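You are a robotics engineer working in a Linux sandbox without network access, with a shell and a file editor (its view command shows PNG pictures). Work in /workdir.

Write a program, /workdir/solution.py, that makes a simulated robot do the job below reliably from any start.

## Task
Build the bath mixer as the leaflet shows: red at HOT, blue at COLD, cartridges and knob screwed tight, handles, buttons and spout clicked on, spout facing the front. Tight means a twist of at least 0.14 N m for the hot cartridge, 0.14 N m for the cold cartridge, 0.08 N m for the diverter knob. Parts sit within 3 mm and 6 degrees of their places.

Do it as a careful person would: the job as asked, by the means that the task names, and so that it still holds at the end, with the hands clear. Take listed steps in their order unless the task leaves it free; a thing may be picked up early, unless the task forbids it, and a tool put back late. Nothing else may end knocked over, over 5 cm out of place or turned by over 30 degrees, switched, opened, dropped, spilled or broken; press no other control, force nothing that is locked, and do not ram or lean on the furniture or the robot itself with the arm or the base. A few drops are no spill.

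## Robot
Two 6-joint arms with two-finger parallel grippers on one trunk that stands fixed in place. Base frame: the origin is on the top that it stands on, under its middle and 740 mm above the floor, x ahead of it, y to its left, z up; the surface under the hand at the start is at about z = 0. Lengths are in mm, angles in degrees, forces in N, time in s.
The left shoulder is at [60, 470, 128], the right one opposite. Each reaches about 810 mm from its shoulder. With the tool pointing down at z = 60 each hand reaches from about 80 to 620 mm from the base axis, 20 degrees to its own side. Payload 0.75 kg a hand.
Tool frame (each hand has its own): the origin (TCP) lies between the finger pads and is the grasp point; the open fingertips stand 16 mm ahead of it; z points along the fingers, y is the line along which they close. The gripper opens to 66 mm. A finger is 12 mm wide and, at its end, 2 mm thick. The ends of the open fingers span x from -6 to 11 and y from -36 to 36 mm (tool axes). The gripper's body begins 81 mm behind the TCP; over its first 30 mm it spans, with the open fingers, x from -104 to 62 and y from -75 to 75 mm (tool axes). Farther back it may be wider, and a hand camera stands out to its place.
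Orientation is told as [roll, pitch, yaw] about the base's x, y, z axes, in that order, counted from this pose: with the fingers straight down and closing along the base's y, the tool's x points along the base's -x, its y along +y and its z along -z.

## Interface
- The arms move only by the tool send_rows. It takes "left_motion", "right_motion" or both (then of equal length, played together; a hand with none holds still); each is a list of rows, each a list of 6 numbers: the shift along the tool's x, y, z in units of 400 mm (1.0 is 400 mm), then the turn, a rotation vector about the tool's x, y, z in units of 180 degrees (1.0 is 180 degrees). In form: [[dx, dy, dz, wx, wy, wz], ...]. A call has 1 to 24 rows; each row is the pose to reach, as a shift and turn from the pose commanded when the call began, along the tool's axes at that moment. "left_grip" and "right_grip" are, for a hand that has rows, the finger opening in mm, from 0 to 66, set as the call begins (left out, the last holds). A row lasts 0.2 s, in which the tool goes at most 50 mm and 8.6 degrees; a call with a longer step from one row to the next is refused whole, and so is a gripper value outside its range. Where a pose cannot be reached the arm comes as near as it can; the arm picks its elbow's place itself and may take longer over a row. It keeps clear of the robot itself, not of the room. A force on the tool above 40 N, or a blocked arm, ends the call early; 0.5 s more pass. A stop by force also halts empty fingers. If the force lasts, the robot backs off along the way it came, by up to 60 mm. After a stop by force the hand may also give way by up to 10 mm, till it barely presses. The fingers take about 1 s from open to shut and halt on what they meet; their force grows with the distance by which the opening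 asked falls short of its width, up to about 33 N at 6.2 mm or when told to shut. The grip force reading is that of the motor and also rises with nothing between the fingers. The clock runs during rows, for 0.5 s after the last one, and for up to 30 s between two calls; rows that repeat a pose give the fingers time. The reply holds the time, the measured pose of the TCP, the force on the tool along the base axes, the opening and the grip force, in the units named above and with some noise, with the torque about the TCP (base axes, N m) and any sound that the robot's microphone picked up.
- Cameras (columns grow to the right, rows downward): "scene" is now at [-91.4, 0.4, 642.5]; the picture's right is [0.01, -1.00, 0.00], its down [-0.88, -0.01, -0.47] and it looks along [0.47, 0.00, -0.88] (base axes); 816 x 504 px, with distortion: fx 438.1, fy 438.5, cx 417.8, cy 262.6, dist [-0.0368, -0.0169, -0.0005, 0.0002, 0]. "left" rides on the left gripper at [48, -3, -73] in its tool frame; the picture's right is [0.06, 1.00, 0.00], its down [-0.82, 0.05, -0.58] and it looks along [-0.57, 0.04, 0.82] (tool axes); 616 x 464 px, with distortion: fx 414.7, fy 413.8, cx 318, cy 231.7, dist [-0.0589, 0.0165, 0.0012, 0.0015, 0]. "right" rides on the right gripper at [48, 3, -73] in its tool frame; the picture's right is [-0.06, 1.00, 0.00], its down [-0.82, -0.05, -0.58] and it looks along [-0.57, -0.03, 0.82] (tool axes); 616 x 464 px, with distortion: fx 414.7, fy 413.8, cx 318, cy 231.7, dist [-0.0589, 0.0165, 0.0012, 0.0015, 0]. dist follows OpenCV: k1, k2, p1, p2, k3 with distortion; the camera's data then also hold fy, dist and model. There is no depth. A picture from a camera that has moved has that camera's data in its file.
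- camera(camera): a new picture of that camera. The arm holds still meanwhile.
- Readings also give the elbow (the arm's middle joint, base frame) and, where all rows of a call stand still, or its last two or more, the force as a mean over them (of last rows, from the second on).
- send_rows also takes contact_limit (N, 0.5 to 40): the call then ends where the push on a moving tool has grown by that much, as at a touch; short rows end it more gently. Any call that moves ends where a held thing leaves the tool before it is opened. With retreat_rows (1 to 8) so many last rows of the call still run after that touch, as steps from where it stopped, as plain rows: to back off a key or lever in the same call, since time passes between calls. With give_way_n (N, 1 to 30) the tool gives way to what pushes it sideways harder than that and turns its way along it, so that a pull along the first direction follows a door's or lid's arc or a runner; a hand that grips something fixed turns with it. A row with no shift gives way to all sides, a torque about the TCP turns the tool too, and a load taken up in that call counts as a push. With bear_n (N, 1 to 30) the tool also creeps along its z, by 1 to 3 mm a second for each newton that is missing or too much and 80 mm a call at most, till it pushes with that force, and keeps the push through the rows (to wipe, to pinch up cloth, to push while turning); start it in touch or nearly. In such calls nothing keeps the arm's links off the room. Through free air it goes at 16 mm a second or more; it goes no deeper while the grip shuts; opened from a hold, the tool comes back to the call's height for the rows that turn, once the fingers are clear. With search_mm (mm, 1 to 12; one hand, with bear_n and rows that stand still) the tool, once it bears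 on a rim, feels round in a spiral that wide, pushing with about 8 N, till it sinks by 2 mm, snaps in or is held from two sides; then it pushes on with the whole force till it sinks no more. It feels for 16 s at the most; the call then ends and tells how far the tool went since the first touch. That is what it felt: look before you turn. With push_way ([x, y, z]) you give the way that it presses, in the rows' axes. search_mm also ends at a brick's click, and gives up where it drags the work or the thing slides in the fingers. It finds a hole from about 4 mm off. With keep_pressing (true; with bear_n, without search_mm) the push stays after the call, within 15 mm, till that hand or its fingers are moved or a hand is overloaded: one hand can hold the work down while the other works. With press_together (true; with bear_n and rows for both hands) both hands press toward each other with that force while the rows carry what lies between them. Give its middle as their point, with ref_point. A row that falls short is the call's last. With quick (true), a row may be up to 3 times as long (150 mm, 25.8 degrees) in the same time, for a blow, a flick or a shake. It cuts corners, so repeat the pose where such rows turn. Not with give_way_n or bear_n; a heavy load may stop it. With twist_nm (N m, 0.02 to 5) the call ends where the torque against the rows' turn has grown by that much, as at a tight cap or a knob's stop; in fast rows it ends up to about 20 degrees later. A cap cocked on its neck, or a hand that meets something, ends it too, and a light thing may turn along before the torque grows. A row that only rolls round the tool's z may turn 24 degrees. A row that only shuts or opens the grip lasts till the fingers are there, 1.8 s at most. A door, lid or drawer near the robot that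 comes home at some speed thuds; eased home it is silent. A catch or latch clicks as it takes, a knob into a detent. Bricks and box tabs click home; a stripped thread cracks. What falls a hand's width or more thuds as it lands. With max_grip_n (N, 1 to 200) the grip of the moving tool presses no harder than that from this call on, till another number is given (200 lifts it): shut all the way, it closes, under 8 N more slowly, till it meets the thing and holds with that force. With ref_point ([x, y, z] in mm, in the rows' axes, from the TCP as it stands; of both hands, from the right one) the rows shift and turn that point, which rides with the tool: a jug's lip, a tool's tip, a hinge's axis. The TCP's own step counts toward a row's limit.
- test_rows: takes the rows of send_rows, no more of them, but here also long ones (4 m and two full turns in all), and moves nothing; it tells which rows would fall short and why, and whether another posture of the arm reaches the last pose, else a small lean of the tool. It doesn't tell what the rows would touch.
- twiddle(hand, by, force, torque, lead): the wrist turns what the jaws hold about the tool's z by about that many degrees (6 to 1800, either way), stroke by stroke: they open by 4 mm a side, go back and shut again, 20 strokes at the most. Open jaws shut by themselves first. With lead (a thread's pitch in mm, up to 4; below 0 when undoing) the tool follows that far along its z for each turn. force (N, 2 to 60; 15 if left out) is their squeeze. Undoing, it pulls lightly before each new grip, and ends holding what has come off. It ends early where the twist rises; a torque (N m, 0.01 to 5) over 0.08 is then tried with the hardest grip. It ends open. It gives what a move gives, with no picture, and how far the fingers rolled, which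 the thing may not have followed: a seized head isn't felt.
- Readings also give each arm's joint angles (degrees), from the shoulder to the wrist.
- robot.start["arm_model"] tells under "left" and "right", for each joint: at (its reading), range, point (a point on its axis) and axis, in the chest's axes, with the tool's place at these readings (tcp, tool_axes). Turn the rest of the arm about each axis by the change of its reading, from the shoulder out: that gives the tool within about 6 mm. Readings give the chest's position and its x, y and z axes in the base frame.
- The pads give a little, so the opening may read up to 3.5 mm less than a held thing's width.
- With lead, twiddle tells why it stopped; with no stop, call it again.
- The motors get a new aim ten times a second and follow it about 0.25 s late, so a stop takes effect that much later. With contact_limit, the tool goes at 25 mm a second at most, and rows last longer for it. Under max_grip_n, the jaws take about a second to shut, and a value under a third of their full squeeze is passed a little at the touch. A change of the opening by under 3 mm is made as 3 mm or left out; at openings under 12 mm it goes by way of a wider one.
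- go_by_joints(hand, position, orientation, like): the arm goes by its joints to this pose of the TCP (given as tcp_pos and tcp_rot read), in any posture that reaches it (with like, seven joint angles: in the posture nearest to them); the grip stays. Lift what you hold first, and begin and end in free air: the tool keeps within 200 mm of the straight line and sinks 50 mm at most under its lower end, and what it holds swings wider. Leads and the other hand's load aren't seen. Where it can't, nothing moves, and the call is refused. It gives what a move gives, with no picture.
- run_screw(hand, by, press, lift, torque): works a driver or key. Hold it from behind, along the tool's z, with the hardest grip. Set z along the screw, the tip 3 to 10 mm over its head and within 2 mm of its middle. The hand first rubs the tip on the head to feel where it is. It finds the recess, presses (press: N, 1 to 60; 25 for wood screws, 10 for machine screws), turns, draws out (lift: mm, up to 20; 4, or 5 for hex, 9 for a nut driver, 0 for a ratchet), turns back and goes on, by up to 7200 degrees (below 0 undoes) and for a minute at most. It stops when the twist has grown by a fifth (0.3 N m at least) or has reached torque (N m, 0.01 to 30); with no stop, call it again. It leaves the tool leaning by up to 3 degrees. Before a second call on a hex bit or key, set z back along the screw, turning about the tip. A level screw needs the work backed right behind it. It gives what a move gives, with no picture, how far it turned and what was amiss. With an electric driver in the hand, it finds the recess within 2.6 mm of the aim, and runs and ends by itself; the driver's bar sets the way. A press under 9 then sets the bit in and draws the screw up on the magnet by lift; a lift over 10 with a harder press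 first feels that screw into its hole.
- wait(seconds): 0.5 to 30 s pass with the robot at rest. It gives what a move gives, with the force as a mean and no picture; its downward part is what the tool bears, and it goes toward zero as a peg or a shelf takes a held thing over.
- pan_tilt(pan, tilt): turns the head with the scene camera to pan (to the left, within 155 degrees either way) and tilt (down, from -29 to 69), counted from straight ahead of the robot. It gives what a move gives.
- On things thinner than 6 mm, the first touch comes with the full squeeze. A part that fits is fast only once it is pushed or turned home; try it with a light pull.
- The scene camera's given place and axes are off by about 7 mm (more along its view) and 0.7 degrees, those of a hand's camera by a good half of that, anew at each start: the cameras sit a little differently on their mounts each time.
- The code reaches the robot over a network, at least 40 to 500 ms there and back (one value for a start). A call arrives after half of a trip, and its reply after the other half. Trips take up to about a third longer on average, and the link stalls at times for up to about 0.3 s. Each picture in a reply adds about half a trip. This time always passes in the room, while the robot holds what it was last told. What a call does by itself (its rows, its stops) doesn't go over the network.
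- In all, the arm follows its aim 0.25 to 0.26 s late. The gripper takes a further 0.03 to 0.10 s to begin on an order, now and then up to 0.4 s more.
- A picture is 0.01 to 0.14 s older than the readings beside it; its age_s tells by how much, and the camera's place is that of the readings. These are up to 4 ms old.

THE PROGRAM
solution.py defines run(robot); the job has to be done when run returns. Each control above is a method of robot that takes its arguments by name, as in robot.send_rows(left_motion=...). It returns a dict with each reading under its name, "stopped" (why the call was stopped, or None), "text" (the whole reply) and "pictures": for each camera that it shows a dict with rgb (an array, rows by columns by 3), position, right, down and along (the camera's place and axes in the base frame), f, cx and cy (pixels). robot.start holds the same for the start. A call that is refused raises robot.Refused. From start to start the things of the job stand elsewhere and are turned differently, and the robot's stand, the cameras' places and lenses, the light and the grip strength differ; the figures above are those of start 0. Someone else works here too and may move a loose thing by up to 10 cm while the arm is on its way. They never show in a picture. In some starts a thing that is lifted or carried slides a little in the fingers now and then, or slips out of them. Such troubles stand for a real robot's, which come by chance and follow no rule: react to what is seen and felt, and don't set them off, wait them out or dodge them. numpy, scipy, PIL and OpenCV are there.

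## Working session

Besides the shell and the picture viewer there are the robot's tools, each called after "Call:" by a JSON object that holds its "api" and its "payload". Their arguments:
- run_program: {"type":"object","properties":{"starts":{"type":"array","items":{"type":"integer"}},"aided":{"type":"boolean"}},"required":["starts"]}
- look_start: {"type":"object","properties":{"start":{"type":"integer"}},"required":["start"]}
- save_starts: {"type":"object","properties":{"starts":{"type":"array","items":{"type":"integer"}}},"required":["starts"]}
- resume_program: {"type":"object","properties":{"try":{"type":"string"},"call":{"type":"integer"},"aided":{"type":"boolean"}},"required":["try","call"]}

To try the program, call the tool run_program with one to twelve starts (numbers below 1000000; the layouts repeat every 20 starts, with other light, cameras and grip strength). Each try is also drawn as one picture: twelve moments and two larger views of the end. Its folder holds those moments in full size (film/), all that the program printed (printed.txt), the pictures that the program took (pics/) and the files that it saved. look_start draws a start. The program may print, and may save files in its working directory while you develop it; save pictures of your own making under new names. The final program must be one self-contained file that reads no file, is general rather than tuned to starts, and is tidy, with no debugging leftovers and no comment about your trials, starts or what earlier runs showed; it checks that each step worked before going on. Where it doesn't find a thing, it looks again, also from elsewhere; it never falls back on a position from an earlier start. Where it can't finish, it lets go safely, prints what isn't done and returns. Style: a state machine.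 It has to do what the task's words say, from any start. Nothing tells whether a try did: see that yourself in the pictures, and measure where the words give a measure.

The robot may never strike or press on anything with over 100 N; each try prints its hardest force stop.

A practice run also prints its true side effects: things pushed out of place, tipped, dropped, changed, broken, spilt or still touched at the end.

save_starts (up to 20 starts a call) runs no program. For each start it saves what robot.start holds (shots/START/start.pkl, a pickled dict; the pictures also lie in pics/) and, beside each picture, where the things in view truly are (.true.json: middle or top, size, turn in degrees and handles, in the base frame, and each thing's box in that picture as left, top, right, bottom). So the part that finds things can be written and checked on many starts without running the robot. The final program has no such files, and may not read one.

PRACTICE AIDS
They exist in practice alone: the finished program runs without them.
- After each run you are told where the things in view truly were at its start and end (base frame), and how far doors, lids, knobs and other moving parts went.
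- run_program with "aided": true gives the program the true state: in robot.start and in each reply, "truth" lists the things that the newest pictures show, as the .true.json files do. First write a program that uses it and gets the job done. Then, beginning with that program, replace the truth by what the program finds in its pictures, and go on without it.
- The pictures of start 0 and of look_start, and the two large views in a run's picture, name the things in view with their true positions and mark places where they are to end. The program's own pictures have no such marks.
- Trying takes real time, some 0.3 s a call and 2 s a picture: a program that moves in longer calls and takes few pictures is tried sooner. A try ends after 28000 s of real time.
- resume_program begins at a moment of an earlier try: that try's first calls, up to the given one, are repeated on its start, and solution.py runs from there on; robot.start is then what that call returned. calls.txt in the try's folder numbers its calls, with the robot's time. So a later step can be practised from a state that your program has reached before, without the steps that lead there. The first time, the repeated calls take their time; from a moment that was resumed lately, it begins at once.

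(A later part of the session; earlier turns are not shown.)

```bash
cd /workdir/dev; cat src/35_parts.py src/36_finding.py; cat cl.sh hv.py e48.py devhooks.py
```

```text
# ---------------------------------------------------------------- the loose things
# A thing's frame lies at the foot of its axis, with z up as it is mounted.

RED, BLUE = 1, -1


@dataclass(eq=False)
class Shape:
    """What a thing looks like and how it is held."""
    name: str
    height: float
    solids: list
    edges: list                 # curves that are fixed on it
    rounds: list                # rods, with their end radius, whose flanks show
    paints: dict                # for each of its paints, points that have it
    marked: np.ndarray = None   # points that are red or blue
    period: float = 0.0         # turned by this angle it looks the same; 0 if it is round
    width: float = 0.0          # between the jaws
    tips: float = 0.0           # how high on it the fingertips are
    seat: float = 3.4           # where along the tool's x its axis lies
    jaws: float = 0.0           # the tool's yaw on it, give or take the period
    crown: tuple = ()           # the opening and the height at which fingertips can push it down
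    fallen: tuple = ()          # rotation vectors that tip it into the other ways in which it can lie

    def outline(self, eye):
        edges = np.vstack(self.edges)
        curves = [flanks(rod, eye, max(2, int(rod.length / 4)), end_r) for rod, end_r in self.rounds]
        across = np.abs(edges[:, 3:] @ unit(eye - self.middle)) < 0.92
        return seen_past(np.vstack([edges[across], *curves]), self.solids, eye)

    def at(self, pose):
        return [solid.at(pose) for solid in self.solids]

    @cached_property
    def hull(self):
        return np.vstack([solid.skin() for solid in self.solids])

    @cached_property
    def span(self):
        return float(np.ptp(self.hull, axis=0).max())

    @cached_property
    def middle(self):
        return (self.hull.min(0) + self.hull.max(0)) / 2

    def resting(self, R, level=0.0):
        """Its pose, with its middle over the origin, when it lies on that level with these axes."""
        return Pose(Z * (level - (self.hull @ R.T)[:, 2].min()) - R @ self.middle * [1, 1, 0], R)


def spokes(points):
    return [(Rod(a * [0.42, 0.42, 1], a, 3.6), 5.25) for a in points]


def bend(x, z, r, start):
    a = np.radians(start + np.linspace(0, 90, 5))
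    return np.c_[x + r * np.cos(a), 0 * a, z + r * np.sin(a)]


def slab(name, length, width, height, posts=(), holes=()):
    """A wooden block."""
    top = np.array([[1, 1, 0], [-1, 1, 0], [-1, -1, 0], [1, -1, 0]]) * [length / 2, width / 2, 0] + height * Z
    solid = Box(Pose(height / 2 * Z), (length / 2 - 0.8, width / 2 - 0.8, height / 2 - 0.8))
    margins = [[x, y, height] for x in np.linspace(-0.42, 0.42, 7) * length for y in (-0.36 * width, 0.36 * width)]
    edges = [polygon(top, 14), polygon(top * [1, 1, 0], 10)] + list(holes)
    edges += [circle(post.r, post.b[2], 12, *post.b[:2]) for post in posts]
    return Shape(name, height, [solid, *posts], edges, [(post, None) for post in posts],
                 {"wood": np.array(margins)}, period=360 if posts else 180)


SEAT = Shape("valve seat", 12, [Rod.post(9.65, 0, 12)],
             [circle(9.75, 12, 32), circle(9.75, 0.4, 32), circle(4.9, 12, 16), circle(4.9, 0, 16)],
             [(Rod.post(9.75, 0, 12), None)],
             {"black": corners(8, 6, 8)}, width=19.5, tips=6, fallen=(90 * Y,))
SHROUD = Shape("shroud", 28, [Rod.post(20.4, 0, 28)],
               [circle(20.7, 28, 48), circle(5.1, 28, 20), circle(21, 0.5, 24), circle(21, 22.1, 24),
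                circle(15, 0, 32)], [(Rod.post(21, 0, 28), None)],
               {"chrome": np.vstack([corners(8, 11, 28), corners(12, 17, 28), corners(4, 4, 14), corners(4, 4, 21)])},
               width=42, tips=12, crown=(22, 28), fallen=(90 * Y, 180 * Y))
COLLAR = Shape("collar", 11, [Rod(a, a + 11 * Z, 4.2) for a in corners(20, 15, 0)],
               [circle(19.3, 10.5, 48), circle(19.5, 0.3, 32), circle(12.1, 11, 24), circle(10.6, 9.5, 24),
                circle(10.5, 0, 24)], [],
               {"brass": corners(12, 15.5, 9)}, width=39, tips=4, fallen=(90 * Y, 180 * Y))
KNOB = Shape("diverter knob", 29, [Rod.post(13.2, 14.5, 26.5), Rod.post(10.9, 26.5, 29), Rod.post(7.6, 0, 14.5)],
             [polygon(corners(12, 14, 26.5), 3, 0.2), polygon(corners(12, 14, 14.5), 3, 0.2),
              polygon(corners(12, 11.5, 29), 2, 0.3), circle(7.8, 0, 24), circle(3.5, 0, 12)],
             [(Rod.post(7.8, 0, 14.5), None), (Rod.post(13.8, 14.5, 26.5), None)],
             {"white": np.vstack([corners(4, 3, 26), corners(8, 9, 26)]), "chrome": corners(8, 7, 20)},
             period=30, width=27, tips=17, seat=0, jaws=15, fallen=(66 * Y, 90 * rotation(15 * Z) @ Y, 180 * Y))
CARTRIDGE = Shape("cartridge", 58,
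                  [Rod.post(11.9, 17, 31), Rod.post(3.9, 31, 57), Rod.post(13.1, 12, 17), Rod.post(9.7, 0, 12)],
                  [polygon(corners(6, 13.85, 31, 30), 7), polygon(corners(6, 13.85, 17.1, 30), 4),
                   circle(13.25, 12, 32), circle(2.8, 58, 8), circle(9.8, 0.5, 16)]
                  + [line(a, a + 14 * Z, 2, 0.3) for a in corners(6, 13.85, 17, 30)],
                  [(Rod.post(4, 31, 56), None), (Rod.post(9.8, 0, 12), None)],
                  {"brass": np.vstack([corners(8, 8, 27), [[0, 0, 38], [0, 0, 48]]])}, corners(24, 13.3, 14),
                  period=60, width=24, tips=21, seat=0, jaws=30, fallen=(95 * X, 95 * Y))
HANDLE = Shape("handle", 27,
               [Rod.post(10.8, 0, 27)] + [Rod(s.a, s.b * [1.1, 1.1, 1], 3.6) for s, _ in spokes(corners(4, 26, 19.6))],
               [circle(10.9, 27, 40), circle(5.5, 27, 20), circle(11.5, 1.3, 24), circle(11.5, 8, 24),
                circle(4.6, 0, 20)]
               + [line(a - b, a + b, 3, 0) for a, b in zip(corners(4, 28.6, 20.5), corners(4, 1.3, 0, 90))],
               spokes(corners(4, 26, 19.6)),
               {"chrome": np.vstack([corners(4, r, 22) for r in (15, 19, 23)] + [corners(4, 8.3, 27, 45)])},
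               corners(24, 11.5, 4.5), period=90, width=22, tips=12, seat=3.9, jaws=45, crown=(13, 27),
               fallen=(44 * Y, 58 * unit(X + Y), 180 * Y))
BUTTON = Shape("button", 17, [Rod.post(10, 7, 16), Rod.post(3.9, 0, 7)],
               [circle(10.5, 15.5, 32), circle(9, 17, 16), circle(10.5, 7, 32), circle(4, 0, 20)],
               [(Rod.post(10.5, 7, 15.5), None), (Rod.post(4, 0, 7), None)],
               {"coloured": np.vstack([corners(3, 2, 14), corners(6, 6, 14)])}, corners(6, 5, 14),
               width=21, tips=9, crown=(6, 17), fallen=(47 * Y, 90 * Y, 180 * Y))

PIPE = np.vstack([[0, 0, 34.5], bend(-26.3, 70.7, 26.6, 0), bend(-70.8, 82.8, 14.4, 90), [-85, 0, 67]])
SPOUT = Shape("spout", 108,
              [Rod(a, b, 10.3) for a, b in zip(PIPE, PIPE[1:])] + [Rod.post(14.5, 22, 30.5), Rod.post(9.4, 0, 35)],
              [circle(15, 22, 32), circle(15, 30.5, 32), circle(11.2, 34.6, 24), circle(11, 67, 24, -85),
               circle(10.1, 6.2, 24), circle(10.1, 8.8, 24)],
              [(Rod(a, b, 11), None) for a, b in zip(PIPE, PIPE[1:])] + [(Rod.post(9.8, 2, 22), None)],
              {"chrome": np.vstack([PIPE[1:9], line(*PIPE[0:2], 4)[:, :3], line(*PIPE[5:7], 4)[:, :3]]),
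               "brass": np.vstack([corners(3, 3, z) for z in (2, 12, 16)])},
              period=360, width=22, tips=40, jaws=180, crown=(24, 33), fallen=(92 * X, -92 * X))

CARTRIDGE_BLOCK = slab("cartridge block", 200, 60, 18)
SPOUT_BLOCK = slab("spout block", 130, 70, 27, [Rod.post(9, 27, 72, -46)], [circle(10.5, 27, 32, 42)])
NESTS = {CARTRIDGE_BLOCK: {CARTRIDGE: 6, BUTTON: 11}, SPOUT_BLOCK: {SPOUT: 5}}     # how high parts stand in them
SPOUT_NEST = Pose([42, 0, 5])
STOCK = {CARTRIDGE_BLOCK: 1, SPOUT_BLOCK: 1, SPOUT: 1, CARTRIDGE: 2, BUTTON: 2, COLLAR: 1, KNOB: 1,
         SEAT: 2, SHROUD: 2, HANDLE: 2}


@dataclass(eq=False)
class Thing:
    shape: Shape
    pose: Pose
    score: float = 0.0          # how well it matched the picture, from 0 to 1
    support: float = 0.0        # the share of its outline that lay on edges
    fit: Fit = None
    redness: float = 0.0        # above 0 if it looks marked red, below if blue
    colour: int = 0             # RED or BLUE once a hand camera has seen the mark
    moves: int = 0              # how often it has been set down on the way
    doubts: int = 0             # how often the last look before the grip has not shown it

    def note_colour(self, redness):
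        self.redness = redness
        if abs(redness) > 0.1:
            self.colour = RED if redness > 0 else BLUE

    @property
    def fallen(self):
        return self.pose.tilt > 20

    @property
    def evidence(self):
        return self.support + min(abs(self.redness), 0.3) / 2

    @property
    def merit(self):
        return self.score + self.evidence

    @property
    def solids(self):
        return self.shape.at(self.pose)

    @property
    def middle(self):
        return self.pose(self.shape.middle)
# ---------------------------------------------------------------- finding things in a picture

def judged(view, shape, fit, screens=()):
    """The thing that a fit stands for, scored by its edges and by those paints that can be seen."""
    matches = [view.match(paint, seen_past(fit.pose(points), screens, view.eye))
               for paint, points in shape.paints.items()]
    shares = [match.mean() for match in matches if len(match) > 2]
    shown = min(1.0, fit.count / len(outline_at(view, shape.outline, fit.pose)) / 0.55)
    thing = Thing(shape, fit.pose, shown * fit.support * float(np.mean(shares or [0])), shown * fit.support, fit)
    if shape.marked is not None:
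        marks = fit.pose(shape.marked)
        thing.redness = float(np.sum(view.match("red", marks) - view.match("blue", marks))) / len(marks)
    return thing


def fit_thing(view, shape, guesses, reach, screens=(), shift=(6, 6, 2), turn=(0.7, 0.7, 8), level=True, keep=3):
    """The best fit of a thing within reach, in mm, of the guessed poses."""
    pixels = max(reach * view.scale(guesses[0].p), 3)
    level = level and unit(view.eye - guesses[0].p)[2] > 0.45
    fits = [refine(view, shape.outline, guess, shift, turn, screens, (4, 3, 2))
            for guess in search(view, shape.outline, guesses, pixels, screens, keep=keep, level=level)]
    return max((judged(view, shape, fit, screens) for fit in fits), key=lambda thing: thing.merit,
               default=Thing(shape, guesses[0], fit=Fit(guesses[0])))


def guesses_at(view, shape, lie, level, point, pixel):
    """The poses at every yaw in which a shape rests on a level in that lie, with a point of it at a pixel."""
    scale = view.scale(view.on_level(pixel, level)[0])
    step = min(15, 350 / np.linalg.norm(shape.hull - point, axis=1).max() / max(1, 0.6 * scale))
    poses = [shape.resting(rotation(yaw * Z) @ lie, level)
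             for yaw in np.arange(0, (shape.period if abs(lie[2, 2]) > 0.99 else 360) or 1, step)]
    return [pose.shifted(view.on_level(pixel, pose(point)[2])[0] - pose(point)) for pose in poses]


def spot(view, shape, paint, lies, levels, screens, most=10):
    """Fits of a shape wherever one of its paints shows.

    lies are the axes that it may have, apart from its yaw. levels gives, for points, the level
    that it would rest on there, or nan where it cannot be.
    """
    core, size = shape.paints[paint].mean(0), np.ptp(shape.paints[paint], axis=0).max() / 2
    pixels = view.peaks(paint, 0.55 * min(size, 25) * view.scale(view.on_level(view.centre, 0)[0]))
    points = view.on_level(pixels, shape.resting(lies[0])(core)[2])
    seeds = np.c_[points + levels(points)[:, None] * Z, pixels, levels(points)]
    seeds = seen_past(seeds[np.isfinite(seeds[:, 5])], screens, view.eye)
    found = []
    while len(seeds) and len(found) < most:
        guesses = [guess for lie in lies for guess in guesses_at(view, shape, lie, seeds[0, 5], core, seeds[0, 3:5])]
        found.append(fit_thing(view, shape, guesses, 5 + 0.6 * size, screens))
        if view.extent(paint, seeds[0, 3:5]) > 2.5 * shape.span * view.scale(seeds[0, :3]):
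            found[-1].score /= 2        # likely the corner of something large of the same paint
        seeds = seeds[np.linalg.norm(seeds[:, :3] - seeds[0, :3], axis=1) > 6 + size / 2]
    return found


# The leaflet's frame lies at the middle of its lower edge; it leans back on a stand.
BOARD = Box(Pose(R=rotation(30 * Y)) @ Pose([2, 0, 151.5]), (2, 213, 151.5))
STAND = Box(Pose([146, 0, 80]), (53, 210, 80))


def find_leaflet(view):
    """Finds the leaflet by its lower edge: white above it, the table in front and beside it."""
    board = np.array([[0.5 * z, y, z] for z in (5, 14) for y in np.linspace(-200, 200, 9)]
                     + [[0.5 * z, y, z] for z in (30, 50) for y in (-200, 200)])
    around = np.array([[x, y, 0] for x in (-8, -20) for y in np.linspace(-200, 200, 9)]
                      + [[x, y, 0] for x in (0, -10) for y in (-225, 225)])
    places = np.mgrid[300:800:6, -500:500:8, 0:1].reshape(3, -1).T
    best = 0.6, None
    for yaw in range(-30, 31, 3):
        score = sum(view.sample(paint, places[:, None] + Pose.upright([0, 0, 0], yaw)(points)).mean(1)
                    for paint, points in (("white", board), ("table", around))) / 2
        if score.max() > best[0]:
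            best = score.max(), Pose.upright(places[score.argmax()], yaw)
    if best[1] is None:
        return None
    rim = polygon(BOARD.pose(np.array([[-1, 1, -1], [-1, -1, -1], [-1, -1, 1], [-1, 1, 1]]) * BOARD.half), 20, 0.03)
    return refine(view, lambda eye: rim, best[1], (15, 15, 2), (0.3, 0.3, 4), view.screens, (12, 8, 5, 3, 2)).pose
#!/bin/bash
# cl.sh run from to : condensed log
awk -v a=$2 -v b=$3 '$1>=a&&$1<=b' /workdir/runs/$1*/dev.txt | grep -v -- "-- \|lowered\|lined up\| head \| press \|stroke\|tighten\| body " | sed -E 's/ \[[-0-9. ]*\] \[[-0-9. ]*\] lean/ lean/; s/\.[0-9]( |\])/\1/g; s/valve //; s/the part //' | cut -c1-${4:-170}
"""hv.py run call[,call..] [zoom] [crop]: hand pictures with the held/handled thing's outline as in the next checkpoint"""
from dv import *
import lib,glob,sys,os
lib._DEV['file']=open('/dev/null','w')
def ck_at(run,k,before=False):
    fs=sorted(glob.glob(run+'/ck/*.ck'),key=lambda f:(int(os.path.basename(f).split('_')[0]),os.path.getmtime(f)))
    n=lambda f:int(os.path.basename(f).split('_')[0])
    return dev_load([f for f in fs if n(f)<k][-1] if before else [f for f in fs if n(f)>=k][0],None)[0]
def open_run(r):
    run=glob.glob('/workdir/runs/'+r+'*')[0]; return run,load(run),int(open(run+'/dev.txt').readline().split()[0])
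if __name__=='__main__':
    run,L,n0=open_run(sys.argv[1]); ks=[int(k) for k in sys.argv[2].split(',')]; z=float(sys.argv[3]) if len(sys.argv)>3 else 1
    c=[int(int(v)*z) for v in sys.argv[4].split(',')] if len(sys.argv)>4 else [0,0,9999,9999]; ims=[]
    for k in ks:
        job=ck_at(run,k); a,v=hand_view(L,job,k,n0); pose=a.tool@job.held if job.held is not None else job.thing.pose
        v.rgb=((v.rgb/255.)**.75*255).astype(np.uint8)
        ims.append(draw(v,outline_at(v,job.thing.shape.outline,pose),z=z)[c[1]:c[3],c[0]:c[2]])
    montage(ims,ks,int(sys.argv[5]) if len(sys.argv)>5 else 2,'/workdir/pics/a.png',1)
import lib, builtins
lib.MOST_TROUBLES=14
class Slippy(Job):
    """practice harness: lets each part fall once on its way, and skips a step that fails"""
    def carry(self):
        if self.step.name in self.fell or self.troubles>lib.MOST_TROUBLES or self.plan.step is not self.step and self.rng.random()<.5: return super().carry()
        self.fell.add(self.step.name); whole=lib.route; rest=[]
        def cut(arm,goal,solids,load=None):
            legs=whole(arm,goal,solids,load)
            if load is None or legs is None: return legs
            path=[q for leg in legs for q in leg]; k=self.rng.integers(1,max(len(path)-1,2)); rest.extend(path[k:k+2])
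            return [path[:k]]
        lib.route=cut
        try: super().carry()
        finally: lib.route=whole
        arm=self.arm; aims=[arm.aim]
        for q in rest: aims+=arm.rows(aims[-1],arm.command(q),32)
        dev('DROP',(arm.tool@self.held).p); arm.send(aims[1:8] or aims,66); arm.shut(); self.feel_held()
    def finish(self):
        if self.step and self.held is None:
            print('SKIP',self.step.name); gone=self.step
            self.steps=[s for s in self.steps if s in self.table.mounted or s is not gone and not(s.at==gone.at and gone.shape in (CARTRIDGE,HANDLE))]
            self.troubles=0; self.placed=False; return State.CHOOSE
        return super().finish()
def run(robot):
    from base import Log
    robot=lib._DEV['robot']=Log(robot); job=Slippy(robot); job.fell=set()
    job.rng=np.random.default_rng(int(abs(robot.start['left_tcp_pos'][0])*10))
    lib.print=lambda *a,**k:(builtins.print(*a,**k),None if k else dev('PRINT',*a))
    job.run()
import pickle as _pk, os as _os, json as _json, sys as _sys
_DEV={'robot':None,'file':None}
def _fmt(v):
    if isinstance(v,(float,np.floating)): return '%.2f'%v if abs(v)<3 else '%.1f'%v
    if isinstance(v,(np.ndarray,list)): return '['+' '.join('%.1f'%x for x in np.ravel(v))+']'
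    return str(v)
def dev(*a):
    r=_DEV['robot']
    if _DEV['file'] is None: _DEV['file']=open('dev.txt','w') if r is not None else _sys.stdout
    print(getattr(r,'n',0),*[_fmt(v) for v in a],file=_DEV['file'],flush=True)
def dev_reply(arm):
    r=arm.reply; dev('reply t',r['time_s'],r[arm.side+'_wrist_force'],arm.gap,' | '.join(l[:110] for l in r['text'].split('\n') if not l.startswith(('left_','right_','time_s','chest','head')) and 'allow a turn' not in l))
def dev_table(job):
    dev('table',job.table.body.p,' '.join('%s%d(%.0f,%.0f%s)'%(t.shape.name.split()[-1][:3],100*t.score,*t.pose.p[:2],',T%.0f'%t.pose.tilt if t.pose.tilt>10 else '') for t in job.table.loose),'MISSING',*[s.name for s in STOCK if job.table.missing(s)])
def dev_plan(job):
    plan=job.plan; dev('plan',plan.arm.side,plan.step and plan.step.name,plan.cost,plan.thing.pose.p,plan.target.p,plan.arm.joints(plan.thing.pose@plan.grip).round(),plan.arm.joints(plan.target@plan.grip).round(),'lean',angle_between(plan.grip.R[:,2],-Z),'tilt',plan.thing.pose.tilt,plan.target.tilt)
class _P(_pk.Pickler):
    def persistent_id(s,o):
        if o is _DEV['robot']: return 'robot'
        if isinstance(o,Shape): return o.name
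        if isinstance(o,Step): return 'step '+o.name
def dev_state(job,state):
    r=_DEV['robot']
    if r is None: return state
    dev('--',state.name,job.step.name if job.step else '','t',max(a.reply['time_s'] for a in job.arms))
    _os.makedirs('ck',exist_ok=True); _P(open('ck/%d_%s.ck'%(r.n,state.name),'wb')).dump((job.__dict__,state.name))
    return state
def dev_load(path,robot):
    steps=LEAFLET+[NESTING]
    class U(_pk.Unpickler):
        def persistent_load(s,k):
            if k=='robot': return robot
            if k.startswith('step '): return [t for t in steps if t.name==k[5:]][0]
            return [h for h in STOCK if h.name==k][0]
    d,state=U(open(path,'rb')).load(); job=Job.__new__(Job); job.__dict__.update(d); _upgrade(job); return job,State[state]
def dev_run(robot,resume=None,until=None):
    from base import Log
    robot=_DEV['robot']=Log(robot)
    if resume:
        job,state=dev_load(resume,robot); robot.n=int(_os.path.basename(resume).split('_')[0])
    else: job,state=Job(robot),State.SURVEY
    if until: job.steps=job.steps[until if isinstance(until,slice) else slice(until)]
    import builtins
    globals()['print']=lambda *a,**k:(builtins.print(*a,**k),None if k else dev('PRINT',*a))
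    job.run(state)

def _upgrade(job):
    d=job.__dict__; d.pop('step',None); d.pop('thing',None); d.setdefault('fast',False)
    t=job.table.__dict__
    if 'carried' not in t:
        t.update(carried=[],refuted=[],spilt=False)
        if job.plan: job.plan.step=job.step if job.plan.final else None
        if job.held is not None: job.table.loose.remove(job.thing); job.table.carried=[job.thing]
    if 'misses' not in d:
        d['misses']=0; d['placed']=False
    for a in job.arms: a.__dict__.setdefault('barred',[]); a.__dict__.setdefault('sounds',''); a.__dict__.setdefault('push',0)
    d.setdefault('seat',job.plan.target.p[2]-(job.plan.step.rest-job.plan.step.home) if job.plan and job.plan.step else 0.0); d.setdefault('frictions',[])

    t.setdefault('wary',t['spilt']); job.table.place_robot(job.arms)
```

```bash
cd /workdir/dev; cat src/40_arm.py src/30_body.py
```

```text
# ---------------------------------------------------------------- an arm with its gripper and camera

# Corners of the finger on the tool's +y side, from the plane that it closes to: the near and far
# end of the tip, the tip's outer corner, and one point each up its outer and its far edge.
FINGER = np.array([[8.3, 0.07, 16], [-1.47, -0.13, 15.6], [8.3, 1.7, 16], [14.45, 15.2, -15], [-23.6, 6.05, -45]])
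OPEN = 66.0
TIPS = 16.0             # the fingertips are this far ahead of the TCP
HOVER = 11.0            # the hand looks last from this far over where it will touch
JOINT_LOW = np.array([-170, -95, 25, -100, 8, -171])
JOINT_HIGH = np.array([170, 66, 168, 100, 120, 171])

# The room that a hand takes: its fingers' cross sections (z, x from, x to, thickness) and its body.
FINGER_SECTIONS = np.array([[16, -2, 9, 2], [-15, -13, 15, 16], [-45, -24, 21, 27], [-81, -35, 28, 40]])
FINGER_SKIN = np.array([[x, y, z] for a, b in zip(FINGER_SECTIONS, FINGER_SECTIONS[1:])
                        for z, low, high, thickness in np.linspace(a, b, 5)
                        for x in np.linspace(low, high, 4) for y in (0, thickness)])
HAND = [Box(Pose([0, 0, -96]), (40, 75, 15)), Box(Pose([-52, 0, -111]), (52, 34, 30)),
        Box(Pose([50, 0, -86]), (15, 24, 25)), Rod([0, 0, -111], [0, 0, -225], 42)]
HAND_SKIN = np.vstack([solid.skin(22) for solid in HAND])


def fingers(gap):
    return [(FINGER + [0, gap / 2, 0]) * [1, side, 1] for side in (1, -1)]


def finger_outline(gap):
    curves = []
    for near, far, outer, outer_up, far_up in fingers(gap):
        curves += [line(near, far, 10, 0.12), line(near, outer, 2, 0.35),
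                   line(outer, outer_up, 24, 0.04), line(far, far_up, 24, 0.04)]
    return np.vstack(curves)


class Chain:
    """The arm's kinematics; joints are heading, shoulder, elbow, forearm roll, wrist, tool roll."""

    def __init__(self, model, chest):
        points = np.array(model["point"], float)
        upper = points[3] - points[1]
        self.shoulder = points[1] + np.round(chest)
        self.upper, self.fore = norm(upper), norm(points[5] - points[3])
        self.hand = norm(model["tcp"] - points[5])
        self.crook = angle_between(upper, Z) * np.sign(upper @ np.cross(model["axis"][1], Z)) - model["at"][1]

    def forward(self, q):
        plane = rotation(q[0] * Z)
        upper, fore = plane @ rotation((q[1] + self.crook) * Y), plane @ rotation((q[1] + q[2]) * Y)
        R = fore @ rotation(q[3] * Z) @ rotation(q[4] * Y) @ rotation(q[5] * Z)
        return Pose(self.shoulder + self.upper * upper[:, 2] + self.fore * fore[:, 2] + self.hand * R[:, 2], R)

    def points(self, q):
        """The elbow, the wrist and the TCP."""
        elbow = self.shoulder + self.upper * rotation(q[0] * Z) @ rotation((q[1] + self.crook) * Y) @ Z
        return np.vstack([elbow, self.forward(q)([-self.hand * Z, 0 * Z])])

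    def links(self, q):
        """The upper arm and the forearm."""
        elbow, wrist, _ = self.points(q)
        return [Rod(self.shoulder, elbow, 50), Rod(elbow, wrist, 38)]

    def levers(self, q):
        """For each joint, in m, the levers of weights at the elbow, the wrist and the TCP."""
        heights = self.points(q)[:, 2]
        return np.array([heights - self.points(q + step)[:, 2] for step in 0.1 * np.eye(6)]) / np.radians(100)

    def inverse(self, pose):
        """The joints for a pose, with the elbow up; out of reach, those of the stretched arm."""
        wrist = pose.p - self.hand * pose.R[:, 2] - self.shoulder
        cosine = (wrist @ wrist - self.upper ** 2 - self.fore ** 2) / (2 * self.upper * self.fore)
        bend = np.arccos(np.clip(cosine, -1, 1))
        raised = np.arctan2(self.fore * np.sin(bend), self.upper + self.fore * np.cos(bend))
        shoulder = angle_between(wrist, Z) - np.degrees(raised) - self.crook
        elbow = np.degrees(bend) + self.crook
        rest = (rotation(heading(wrist) * Z) @ rotation((shoulder + elbow) * Y)).T @ pose.R
        return np.array([heading(wrist), shoulder, elbow, heading(rest[:, 2]),
                         angle_between(rest[:, 2], Z), heading([-rest[2, 0], rest[2, 1]])])


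# What may be wrong in an arm's readings, and by about how much: the zeros of the joints, the place
# and lean of the shoulder, the place and lean of the camera on the hand.
ERRORS = np.array([0.9, 0.3, 0.3, 2.5, 2.5, 3.0, 8, 8, 1.5, 0.3, 0.3, 0.4, 0.2, 0.7, 0.25, 0.25])

# The soft joints: the arm's weights at the elbow, the wrist and the TCP in N, how far each joint
# gives to a N m, and how far it trails its command, by itself and as a share of its sag.
WEIGHTS = np.array([7.5, 5.3, 3.2])
GIVE = np.array([0.45, 0.19, 0.21, 0.6, 0.3, 0.5])
PLAY, LOADED_PLAY = np.array([0.1, 0.3, 0.2, 0.09, 0.13, 0.1]), 0.48
LEVER = np.radians([450, 500, 380, 200, 200, 40])       # mm at the fingertips to a degree


class Arm:
    """One arm. Poses going in and out are true ones, as far as the calibration knows them."""

    def __init__(self, robot, side):
        self.robot, self.side = robot, side
        self.chain = Chain(robot.start["arm_model"][side], robot.start["chest position"])
        self.errors = np.zeros(len(ERRORS))
        self.sightings = []
        self.barred = []                # joints at which the arm would meet the robot's own body
        self.sounds = ""
        self.note(robot.start)
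        self.sense = np.zeros(6)        # which way each joint went last
        self.aim = self.command(self.q)
        self.fit_mount(View(robot.start["pictures"][side]))

    def note(self, reply):
        self.reply = reply
        roll, pitch, yaw = reply[self.side + "_tcp_rot"]
        axes = rotation(yaw * Z) @ rotation(pitch * Y) @ rotation(roll * X) @ DOWN
        self.q = self.chain.inverse(Pose(reply[self.side + "_tcp_pos"], axes))
        self.gap = reply[self.side + "_finger_gap"]
        self.twist = reply[self.side + "_moment"][2]
        self.push = reply[self.side + "_wrist_force"][2]
        self.sounds += "".join(line for line in reply.get("text", "").splitlines() if line.startswith("heard"))

    # ---- the camera and the calibration

    def fit_mount(self, view):
        """Finds the camera's place on the hand from the fingers in its picture."""
        view.pose = self.chain.forward(self.q).inv() @ view.pose
        guesses = nearer_and_farther(view, [Pose()], range(-11, 12, 2))
        tips = finger_outline(self.gap)
        guess = search(view, lambda eye: tips[tips[:, 2] > 0], guesses, 34)[0]
        fit = refine(view, lambda eye: tips, guess, (3, 3, 4), 0.25, reaches=(6, 3, 2), prior=Pose(),
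                     pivot=view.eye)
        self.mount = fit.pose.inv() @ view.pose
        return fit

    def look(self):
        view = View(self.robot.camera(camera=self.side)["pictures"][self.side])
        self.place_view(view)
        return view

    def place_view(self, view):
        view.pose = self.mount
        covered = np.zeros((view.height, view.width), np.uint8)
        share = np.linspace(0, 1, 12)[:, None]
        for side, (near, far, outer, outer_up, far_up) in zip((1, -1), fingers(self.gap)):
            edge = view.project(np.vstack([far_up + (far - far_up) * share, near,
                                           outer + (outer_up - outer) * share * 1.25]))
            beyond = view.width / 2 + side * view.width
            edge = np.vstack([edge, [beyond, edge[-1, 1]], [beyond, 2 * view.height],
                              [edge[0, 0], 2 * view.height]])
            cv2.fillPoly(covered, [np.round(edge).astype(np.int32)], 1)
        view.clear = cv2.dilate(covered, np.ones((9, 9), np.uint8)) == 0
        view.pose = self.tool @ self.camera(self.errors)

    def base(self, errors):
        return Pose(errors[6:9]).turned(rotation([*errors[9:11], 0]), self.chain.shoulder)

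    def actual(self, q, errors=None):
        errors = self.errors if errors is None else errors
        return self.base(errors) @ self.chain.forward(q + errors[:6])

    def camera(self, errors):
        """The camera's pose on the tool."""
        return Pose(errors[11:14], rotation([*errors[14:16], 0])) @ self.mount

    def joints(self, pose):
        """The readings that the joints give when the tool truly is at the pose."""
        return self.chain.inverse(self.base(self.errors).inv() @ pose) - self.errors[:6]

    @property
    def tool(self):
        return self.actual(self.q)

    def calibrate(self, fit, known):
        """Learns from a thing at a known pose, just fitted about its origin in a picture."""
        firmness = np.linalg.inv(np.linalg.inv(fit.information + 1e-6 * np.eye(6))
                                 + np.diag(np.repeat([0.5, 0.12], 3) ** 2))
        in_camera = (self.tool @ self.camera(self.errors)).inv() @ fit.pose
        self.sightings.append((self.q, in_camera, known, np.linalg.cholesky(firmness).T))

        def misses(scaled):
            out = [scaled]
            for q, seen, there, weight in self.sightings:
                pose = self.actual(q, scaled * ERRORS) @ self.camera(scaled * ERRORS) @ seen
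                miss = weight @ np.r_[pose.p - there.p, rotation_vector(pose.R @ there.R.T)]
                out.append(miss / (1 + miss @ miss / 25) ** 0.25)
            return np.concatenate(out)

        self.errors = least_squares(misses, self.errors / ERRORS, max_nfev=8).x * ERRORS

    # ---- the room that it needs

    def allows(self, q):
        barred = any(np.all(np.abs(q - other) < [6, 4, 3, 10, 7, 20]) for other in self.barred)
        return bool(np.all((q > JOINT_LOW) & (q < JOINT_HIGH))) and not barred

    def reaches(self, pose):
        return self.allows(self.joints(pose))

    def clears_body(self, pose):
        """Asks the robot whether the arm, if it has to fold up for this pose, keeps clear of its own shoulder."""
        q = self.joints(pose)
        if q[2] > 125 and "no clear posture" in self.robot.test_rows(**self.motion([q + [0, 0, 1, 0, 0, 0]]))["text"]:
            self.barred.append(q)
        return self.allows(q)

    def solids(self):
        both = Box(Pose([0, 0, -32]), (25, self.gap / 2 + 25, 48))
        return self.chain.links(self.q) + [solid.at(self.tool) for solid in HAND + [both]]

    def room(self, q, gap, solids, load=None):
        """The distance to each solid at these joints; the hand's body keeps a margin of its own."""
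        tool = self.actual(q)
        finger = FINGER_SKIN + [0, gap / 2, 0]
        near = np.vstack([finger, finger * [1, -1, 1]] + ([] if load is None else [load]))
        far = np.vstack([tool(HAND_SKIN), self.chain.links(q)[1].skin(60)])
        return np.minimum(gaps(tool(near), solids), gaps(far, solids) - 6)

    # ---- moving

    def motion(self, aims):
        """The argument that commands the joints of aims, one row each."""
        start = self.chain.forward(self.aim).inv()
        steps = [start @ self.chain.forward(q) for q in aims]
        return {self.side + "_motion": [np.r_[step.p / 400, rotation_vector(step.R) / 180].tolist() for step in steps]}

    def send(self, aims, grip=None, **options):
        """Tells whether the call ran to its end."""
        if grip is not None:
            options[self.side + "_grip"] = float(np.clip(grip, 0, OPEN))
        self.note(self.robot.send_rows(**self.motion(aims), **options))
        self.aim = self.q.copy() if self.reply["stopped"] else aims[-1]
        return not self.reply["stopped"]

    def rows(self, start, end, pace=44.0):
        """Aims that lead from start to end in steps that a row can make."""
        jump = self.chain.forward(start).inv() @ self.chain.forward(end)
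        turn = np.abs(end - start)
        turns = turn[5] / 22 if turn[:5].max() < 1e-6 else max(norm(rotation_vector(jump.R)), turn.max()) / 7.5
        return list(np.linspace(start, end, int(max(norm(jump.p) / pace, turns)) + 2)[1:])

    def command(self, q, push=0.0):
        """The aim that brings the joints to q, against sag and play, and makes the tool push straight down."""
        sag = GIVE * (self.chain.levers(q) @ (WEIGHTS - [0, 0, push]))
        return q - sag + self.sense * (PLAY + LOADED_PLAY * np.abs(sag))

    def lead(self, path, pace=44.0, push=0.0):
        """Runs the joints along a path, which begins about where they are. Tells whether they were not stopped."""
        aims = [self.aim]
        for last, q in zip(path, path[1:]):
            self.sense = np.where(np.abs(q - last) * LEVER > 0.15, np.sign(q - last), self.sense)
            aims += self.rows(aims[-1], self.command(q, push), pace)
        aims.append(aims[-1])
        return all(self.send(aims[k:k + 24]) for k in range(1, len(aims), 24))

    def follow(self, path, pace=44.0):
        """Leads through free air, where the end of the move tells what the command truly is."""
        free = self.lead([self.q, *path], pace)
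        if free:
            self.aim = self.command(self.q)
        return free

    def straight(self, start, end, spacing=24.0):
        """The path of the joints on a straight line between two poses."""
        count = int(max(norm(end.p - start.p) / spacing, norm(rotation_vector(end.R @ start.R.T)) / 6)) + 1
        return [self.joints(start.toward(end, share)) for share in np.arange(1, count + 1) / count]

    def move(self, pose, spacing=24.0):
        return self.follow(self.straight(self.tool, pose, spacing))

    def settle(self, pose, sideways=0.8, along=1.5, tries=6):
        """Corrects till the fingertips are that near their place (a little less in the last tries) or blocked."""
        for count in range(tries):
            tips = self.tool(TIPS * Z)
            miss, ease = pose.inv()(tips) - TIPS * Z, max(1, (count + 2) / 4)
            if norm(miss[:2]) < sideways * ease and abs(miss[2]) < along * ease:
                break
            # The play of a joint that has to turn back is made up for only in part, so that it does not overshoot.
            self.sense = self.sense * np.where((self.joints(pose) - self.q) * LEVER * self.sense < -0.15, 0.6, 1)
            self.aim = self.command(self.q)
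            self.move(pose, 10)
            if norm(miss) > max(4, 4 * norm(self.tool(TIPS * Z) - tips)):
                break

    def height(self, pose):
        return self.tool.p[2] - pose.p[2]

    def line_up(self, pose, touch):
        """Comes down in small steps till it is right over the pose, a little higher than touch."""
        if self.height(pose) > touch + HOVER + 6:
            self.move(pose.shifted((touch + HOVER + 2) * Z), 8)
        for _ in range(7):
            if norm((self.tool(TIPS * Z) - pose(TIPS * Z))[:2]) < 0.6 and self.height(pose) < touch + 8:
                break
            self.move(pose.shifted(max(self.height(pose) - 3, touch + 4) * Z), 3)
        #D dev('lined up', self.tool.p - pose.p - touch * Z)

    def bear(self, pose, down, push):
        """Goes slowly down the plumb line of a pose, with about that push where it is in touch."""
        level = pose.shifted(self.height(pose) * Z)
        return self.lead([self.joints(level), self.joints(level.shifted(-down * Z))], 3.0, push)

    def lower(self, pose, touch=0.0, most=9.0):
        """Goes down to a pose, most gently about the height touch, or till it has to push more than most."""
        push = 0.0
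        while (height := self.height(pose)) > 0.5 and push <= most:
            down = min(height + 1, 7 if height < touch - 4 else 4)
            if not self.bear(pose, down, push):
                break
            #D dev('lowered', self.tool.p - pose.p, push, self.push)
            if height - self.height(pose) < down / 3:
                push += 4.5

    def relax(self, droop=0.6):
        """Takes the push out of the command, and all but that share of what makes up for the play on the way down."""
        self.sense = np.array([0, droop, droop, 0, 0, 0])
        self.lead([self.q, self.q])

    def seek(self, pose):
        """Pushes lightly, feeling round for a hole, and goes down in it to the height of the pose."""
        if self.send([self.aim] * 3, bear_n=10, search_mm=4, push_way=(-Z @ self.tool.R).tolist()):
            # Only a stop takes back what the search has added to the command.
            self.send(self.rows(self.aim, self.joints(self.tool.shifted(-12 * Z)) - self.q + self.aim, 1.5),
                      contact_limit=0.5)
        #D dev_reply(self)
        self.lower(pose.shifted((self.tool.p - pose.p) * [1, 1, 0]), np.inf)

    def roll(self, by, **options):
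        return self.send(self.rows(self.aim, self.aim + [0, 0, 0, 0, 0, by]), **options)

    def open(self, gap):
        self.send([self.aim], gap)

    def shut(self, force=200):
        self.send([self.aim], 0, max_grip_n=force)
        self.pause()

    def pause(self):
        self.send([self.aim] * 3)
# ---------------------------------------------------------------- the mixer body
# Its frame lies on the table under the middle of the plate, with x to the back and y to HOT.

PLATE = Box(Pose([0, 0, 11]), (72.5, 150, 11))
PLATE_TOP, PORT_TOP = 22.0, 78.0
PORTS = {"hot": (-12.5, 90.0), "hub": (-12.5, 0.0), "cold": (-12.5, -90.0)}
DIVERTER, DIVERTER_TOP, STUD_TOP = (42.5, 0.0), 69.0, 83.0
BODY_SOLIDS = [Rod.post(20.9, 22, PORT_TOP, *at) for at in PORTS.values()] + [
    Rod([-12.5, -90, 44], [-12.5, 90, 44], 13), Rod([-12.5, 0, 46], [42.5, 0, 46], 9),
    Rod.post(12, 30, DIVERTER_TOP, *DIVERTER)]


def label_corners(side):
    return np.array([[-66.5, 68 * side, 22.2], [-48.5, 68 * side, 22.2],
                     [-48.5, 112.1 * side, 22.2], [-66.5, 112.1 * side, 22.2]])


LABELS = [Box(Pose(label_corners(side).mean(0)), (9, 22, 0.2)) for side in (1, -1)]


def body_outline(eye):
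    curves = [circle(12, DIVERTER_TOP, 24, *DIVERTER),
              flanks(Rod.post(2.9, 71, STUD_TOP - 1, *DIVERTER), eye, 4)]
    for name, at in PORTS.items():
        curves += [circle(20.8, PORT_TOP, 40, *at), circle(12, PORT_TOP, 24, *at)]
        if name != "hub":
            curves += [circle(27, 25.8, 40, *at), circle(21.15, 58, 48, *at), circle(21.15, 64, 48, *at),
                       polygon(label_corners(np.sign(at[1])), 7)]
    rounding = 3.3
    for out, along, far, long, count in ((X, Y, 72.5, 150, 28), (-X, Y, 72.5, 150, 28),
                                         (Y, X, 150, 72.5, 14), (-Y, X, 150, 72.5, 14)):
        if eye @ out < far - 10:
            middle = out * (far - rounding) + Z * (22 - rounding)
            edge = flanks(Rod(middle - along * long * 1.2, middle + along * long * 1.2, rounding), eye, count)
            curves.append(edge[edge[:, :3] @ out > far - rounding])
    bores = [circle(10.5, PORT_TOP - 1.5, 24, *at) for at in PORTS.values()]
    return np.vstack([seen_past(np.vstack(curves), BODY_SOLIDS, eye)] + bores)


def fit_body(view, outline, body, doubt, screens=()):
    """Fits the body in a hand's picture; doubt is by how many degrees the hand may be off."""
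    along = view.pose.R[:, 2]
    spread = np.linspace(-doubt, doubt, 2 * int(doubt / 2) + 1) if doubt >= 2 else [0]
    guesses = [body.turned(rotation(spin * along), view.eye).shifted(3 * depth * along)
               for spin in spread for depth in spread]
    reaches = (12, 8, 5, 3, 2) if doubt > 2 else (7, 5, 3, 2)
    fits = [refine(view, outline, guess, 3 * doubt, doubt, screens, reaches, body, view.eye)
            for guess in search(view, outline, guesses, 10 + 14 * doubt, screens, 2.0, 2 + doubt // 2)]
    best = max(fits, key=lambda fit: fit.support, default=Fit(body))
    return refine(view, outline, best.pose, 10 * doubt, 3 * doubt, screens, (2,), body)


def find_body(view, outline):
    """Finds the body in the head's picture, from a red patch that has a plate and a blue label beside it."""
    hot = label_corners(1).mean(0)
    cold = line(*label_corners(-1).reshape(2, 2, 3).mean(1), 5)[:, :3]
    plate = np.array([[x, y, 22] for x in (-35, 30, 60) for y in (-135, -45, 45, 135)])
    around = np.array([[x, y, 0] for x in (-92, 110) for y in (-130, -60, 60, 130)]
                      + [[x, y, 0] for x in (-50, 50) for y in (-175, 175)])
    guesses = [Pose.upright(patch, yaw) @ Pose(-hot)
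               for patch in view.on_level(view.patches("red"), hot[2]) for yaw in range(0, 360, 3)]
    signs = ((-1, "blue", cold), (1, "table", plate), (-1, "table", around))
    guesses.sort(key=lambda guess: sum(sign * np.sum(view.match(paint, guess(points))) / len(points)
                                       for sign, paint, points in signs))
    fits = [refine(view, outline, guess, (30, 30, 7), (0.5, 0.5, 5), view.screens, (4, 3, 2, 1.5))
            for guess in search(view, outline, guesses[:16], 16, view.screens, keep=3)]
    return max(fits, key=lambda fit: fit.support * fit.count, default=Fit(Pose()))
```

```bash
cd /workdir/dev; grep -n "collar" ../runs/045_start6/dev.txt | grep -- "--\|PRINT" | cut -c1-120 | head -60
```

```text
1027:1484 -- CHOOSE collar t 3173.3
1029:1486 -- APPROACH collar t 3173.3
1033:1493 -- GRASP collar t 3184.2
1038:1501 -- CARRY collar t 3195.8
1040:1505 PRINT collar: the part slipped out of the hand
1041:1505 -- RELEASE collar t 3203.5
1042:1508 -- CHECK collar t 3206.9
1045:1510 PRINT collar: the part is 4 mm aside, -0 mm high, 0 degrees askew
1046:1510 -- CHOOSE collar t 3208.2
1048:1510 -- APPROACH collar t 3208.2
1052:1513 PRINT collar: the part is not as it was seen
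1053:1513 -- SEARCH collar t 3214.4
1060:1521 -- CHOOSE collar t 3224.2
1062:1521 -- APPROACH collar t 3224.2
1066:1526 -- GRASP collar t 3262.1
1071:1539 -- CARRY collar t 3288.4
1072:1542 -- SET_DOWN collar t 3298.3
1079:1558 -- CHOOSE collar t 3315.4
1081:1558 -- APPROACH collar t 3315.4
1085:1561 -- GRASP collar t 3321.8
1090:1569 -- CARRY collar t 3333.7
1091:1572 -- INSERT collar t 3338.9
1099:1581 -- RELEASE collar t 3347.5
1100:1584 -- CHECK collar t 3351.3
1103:1585 PRINT collar: mounted
```

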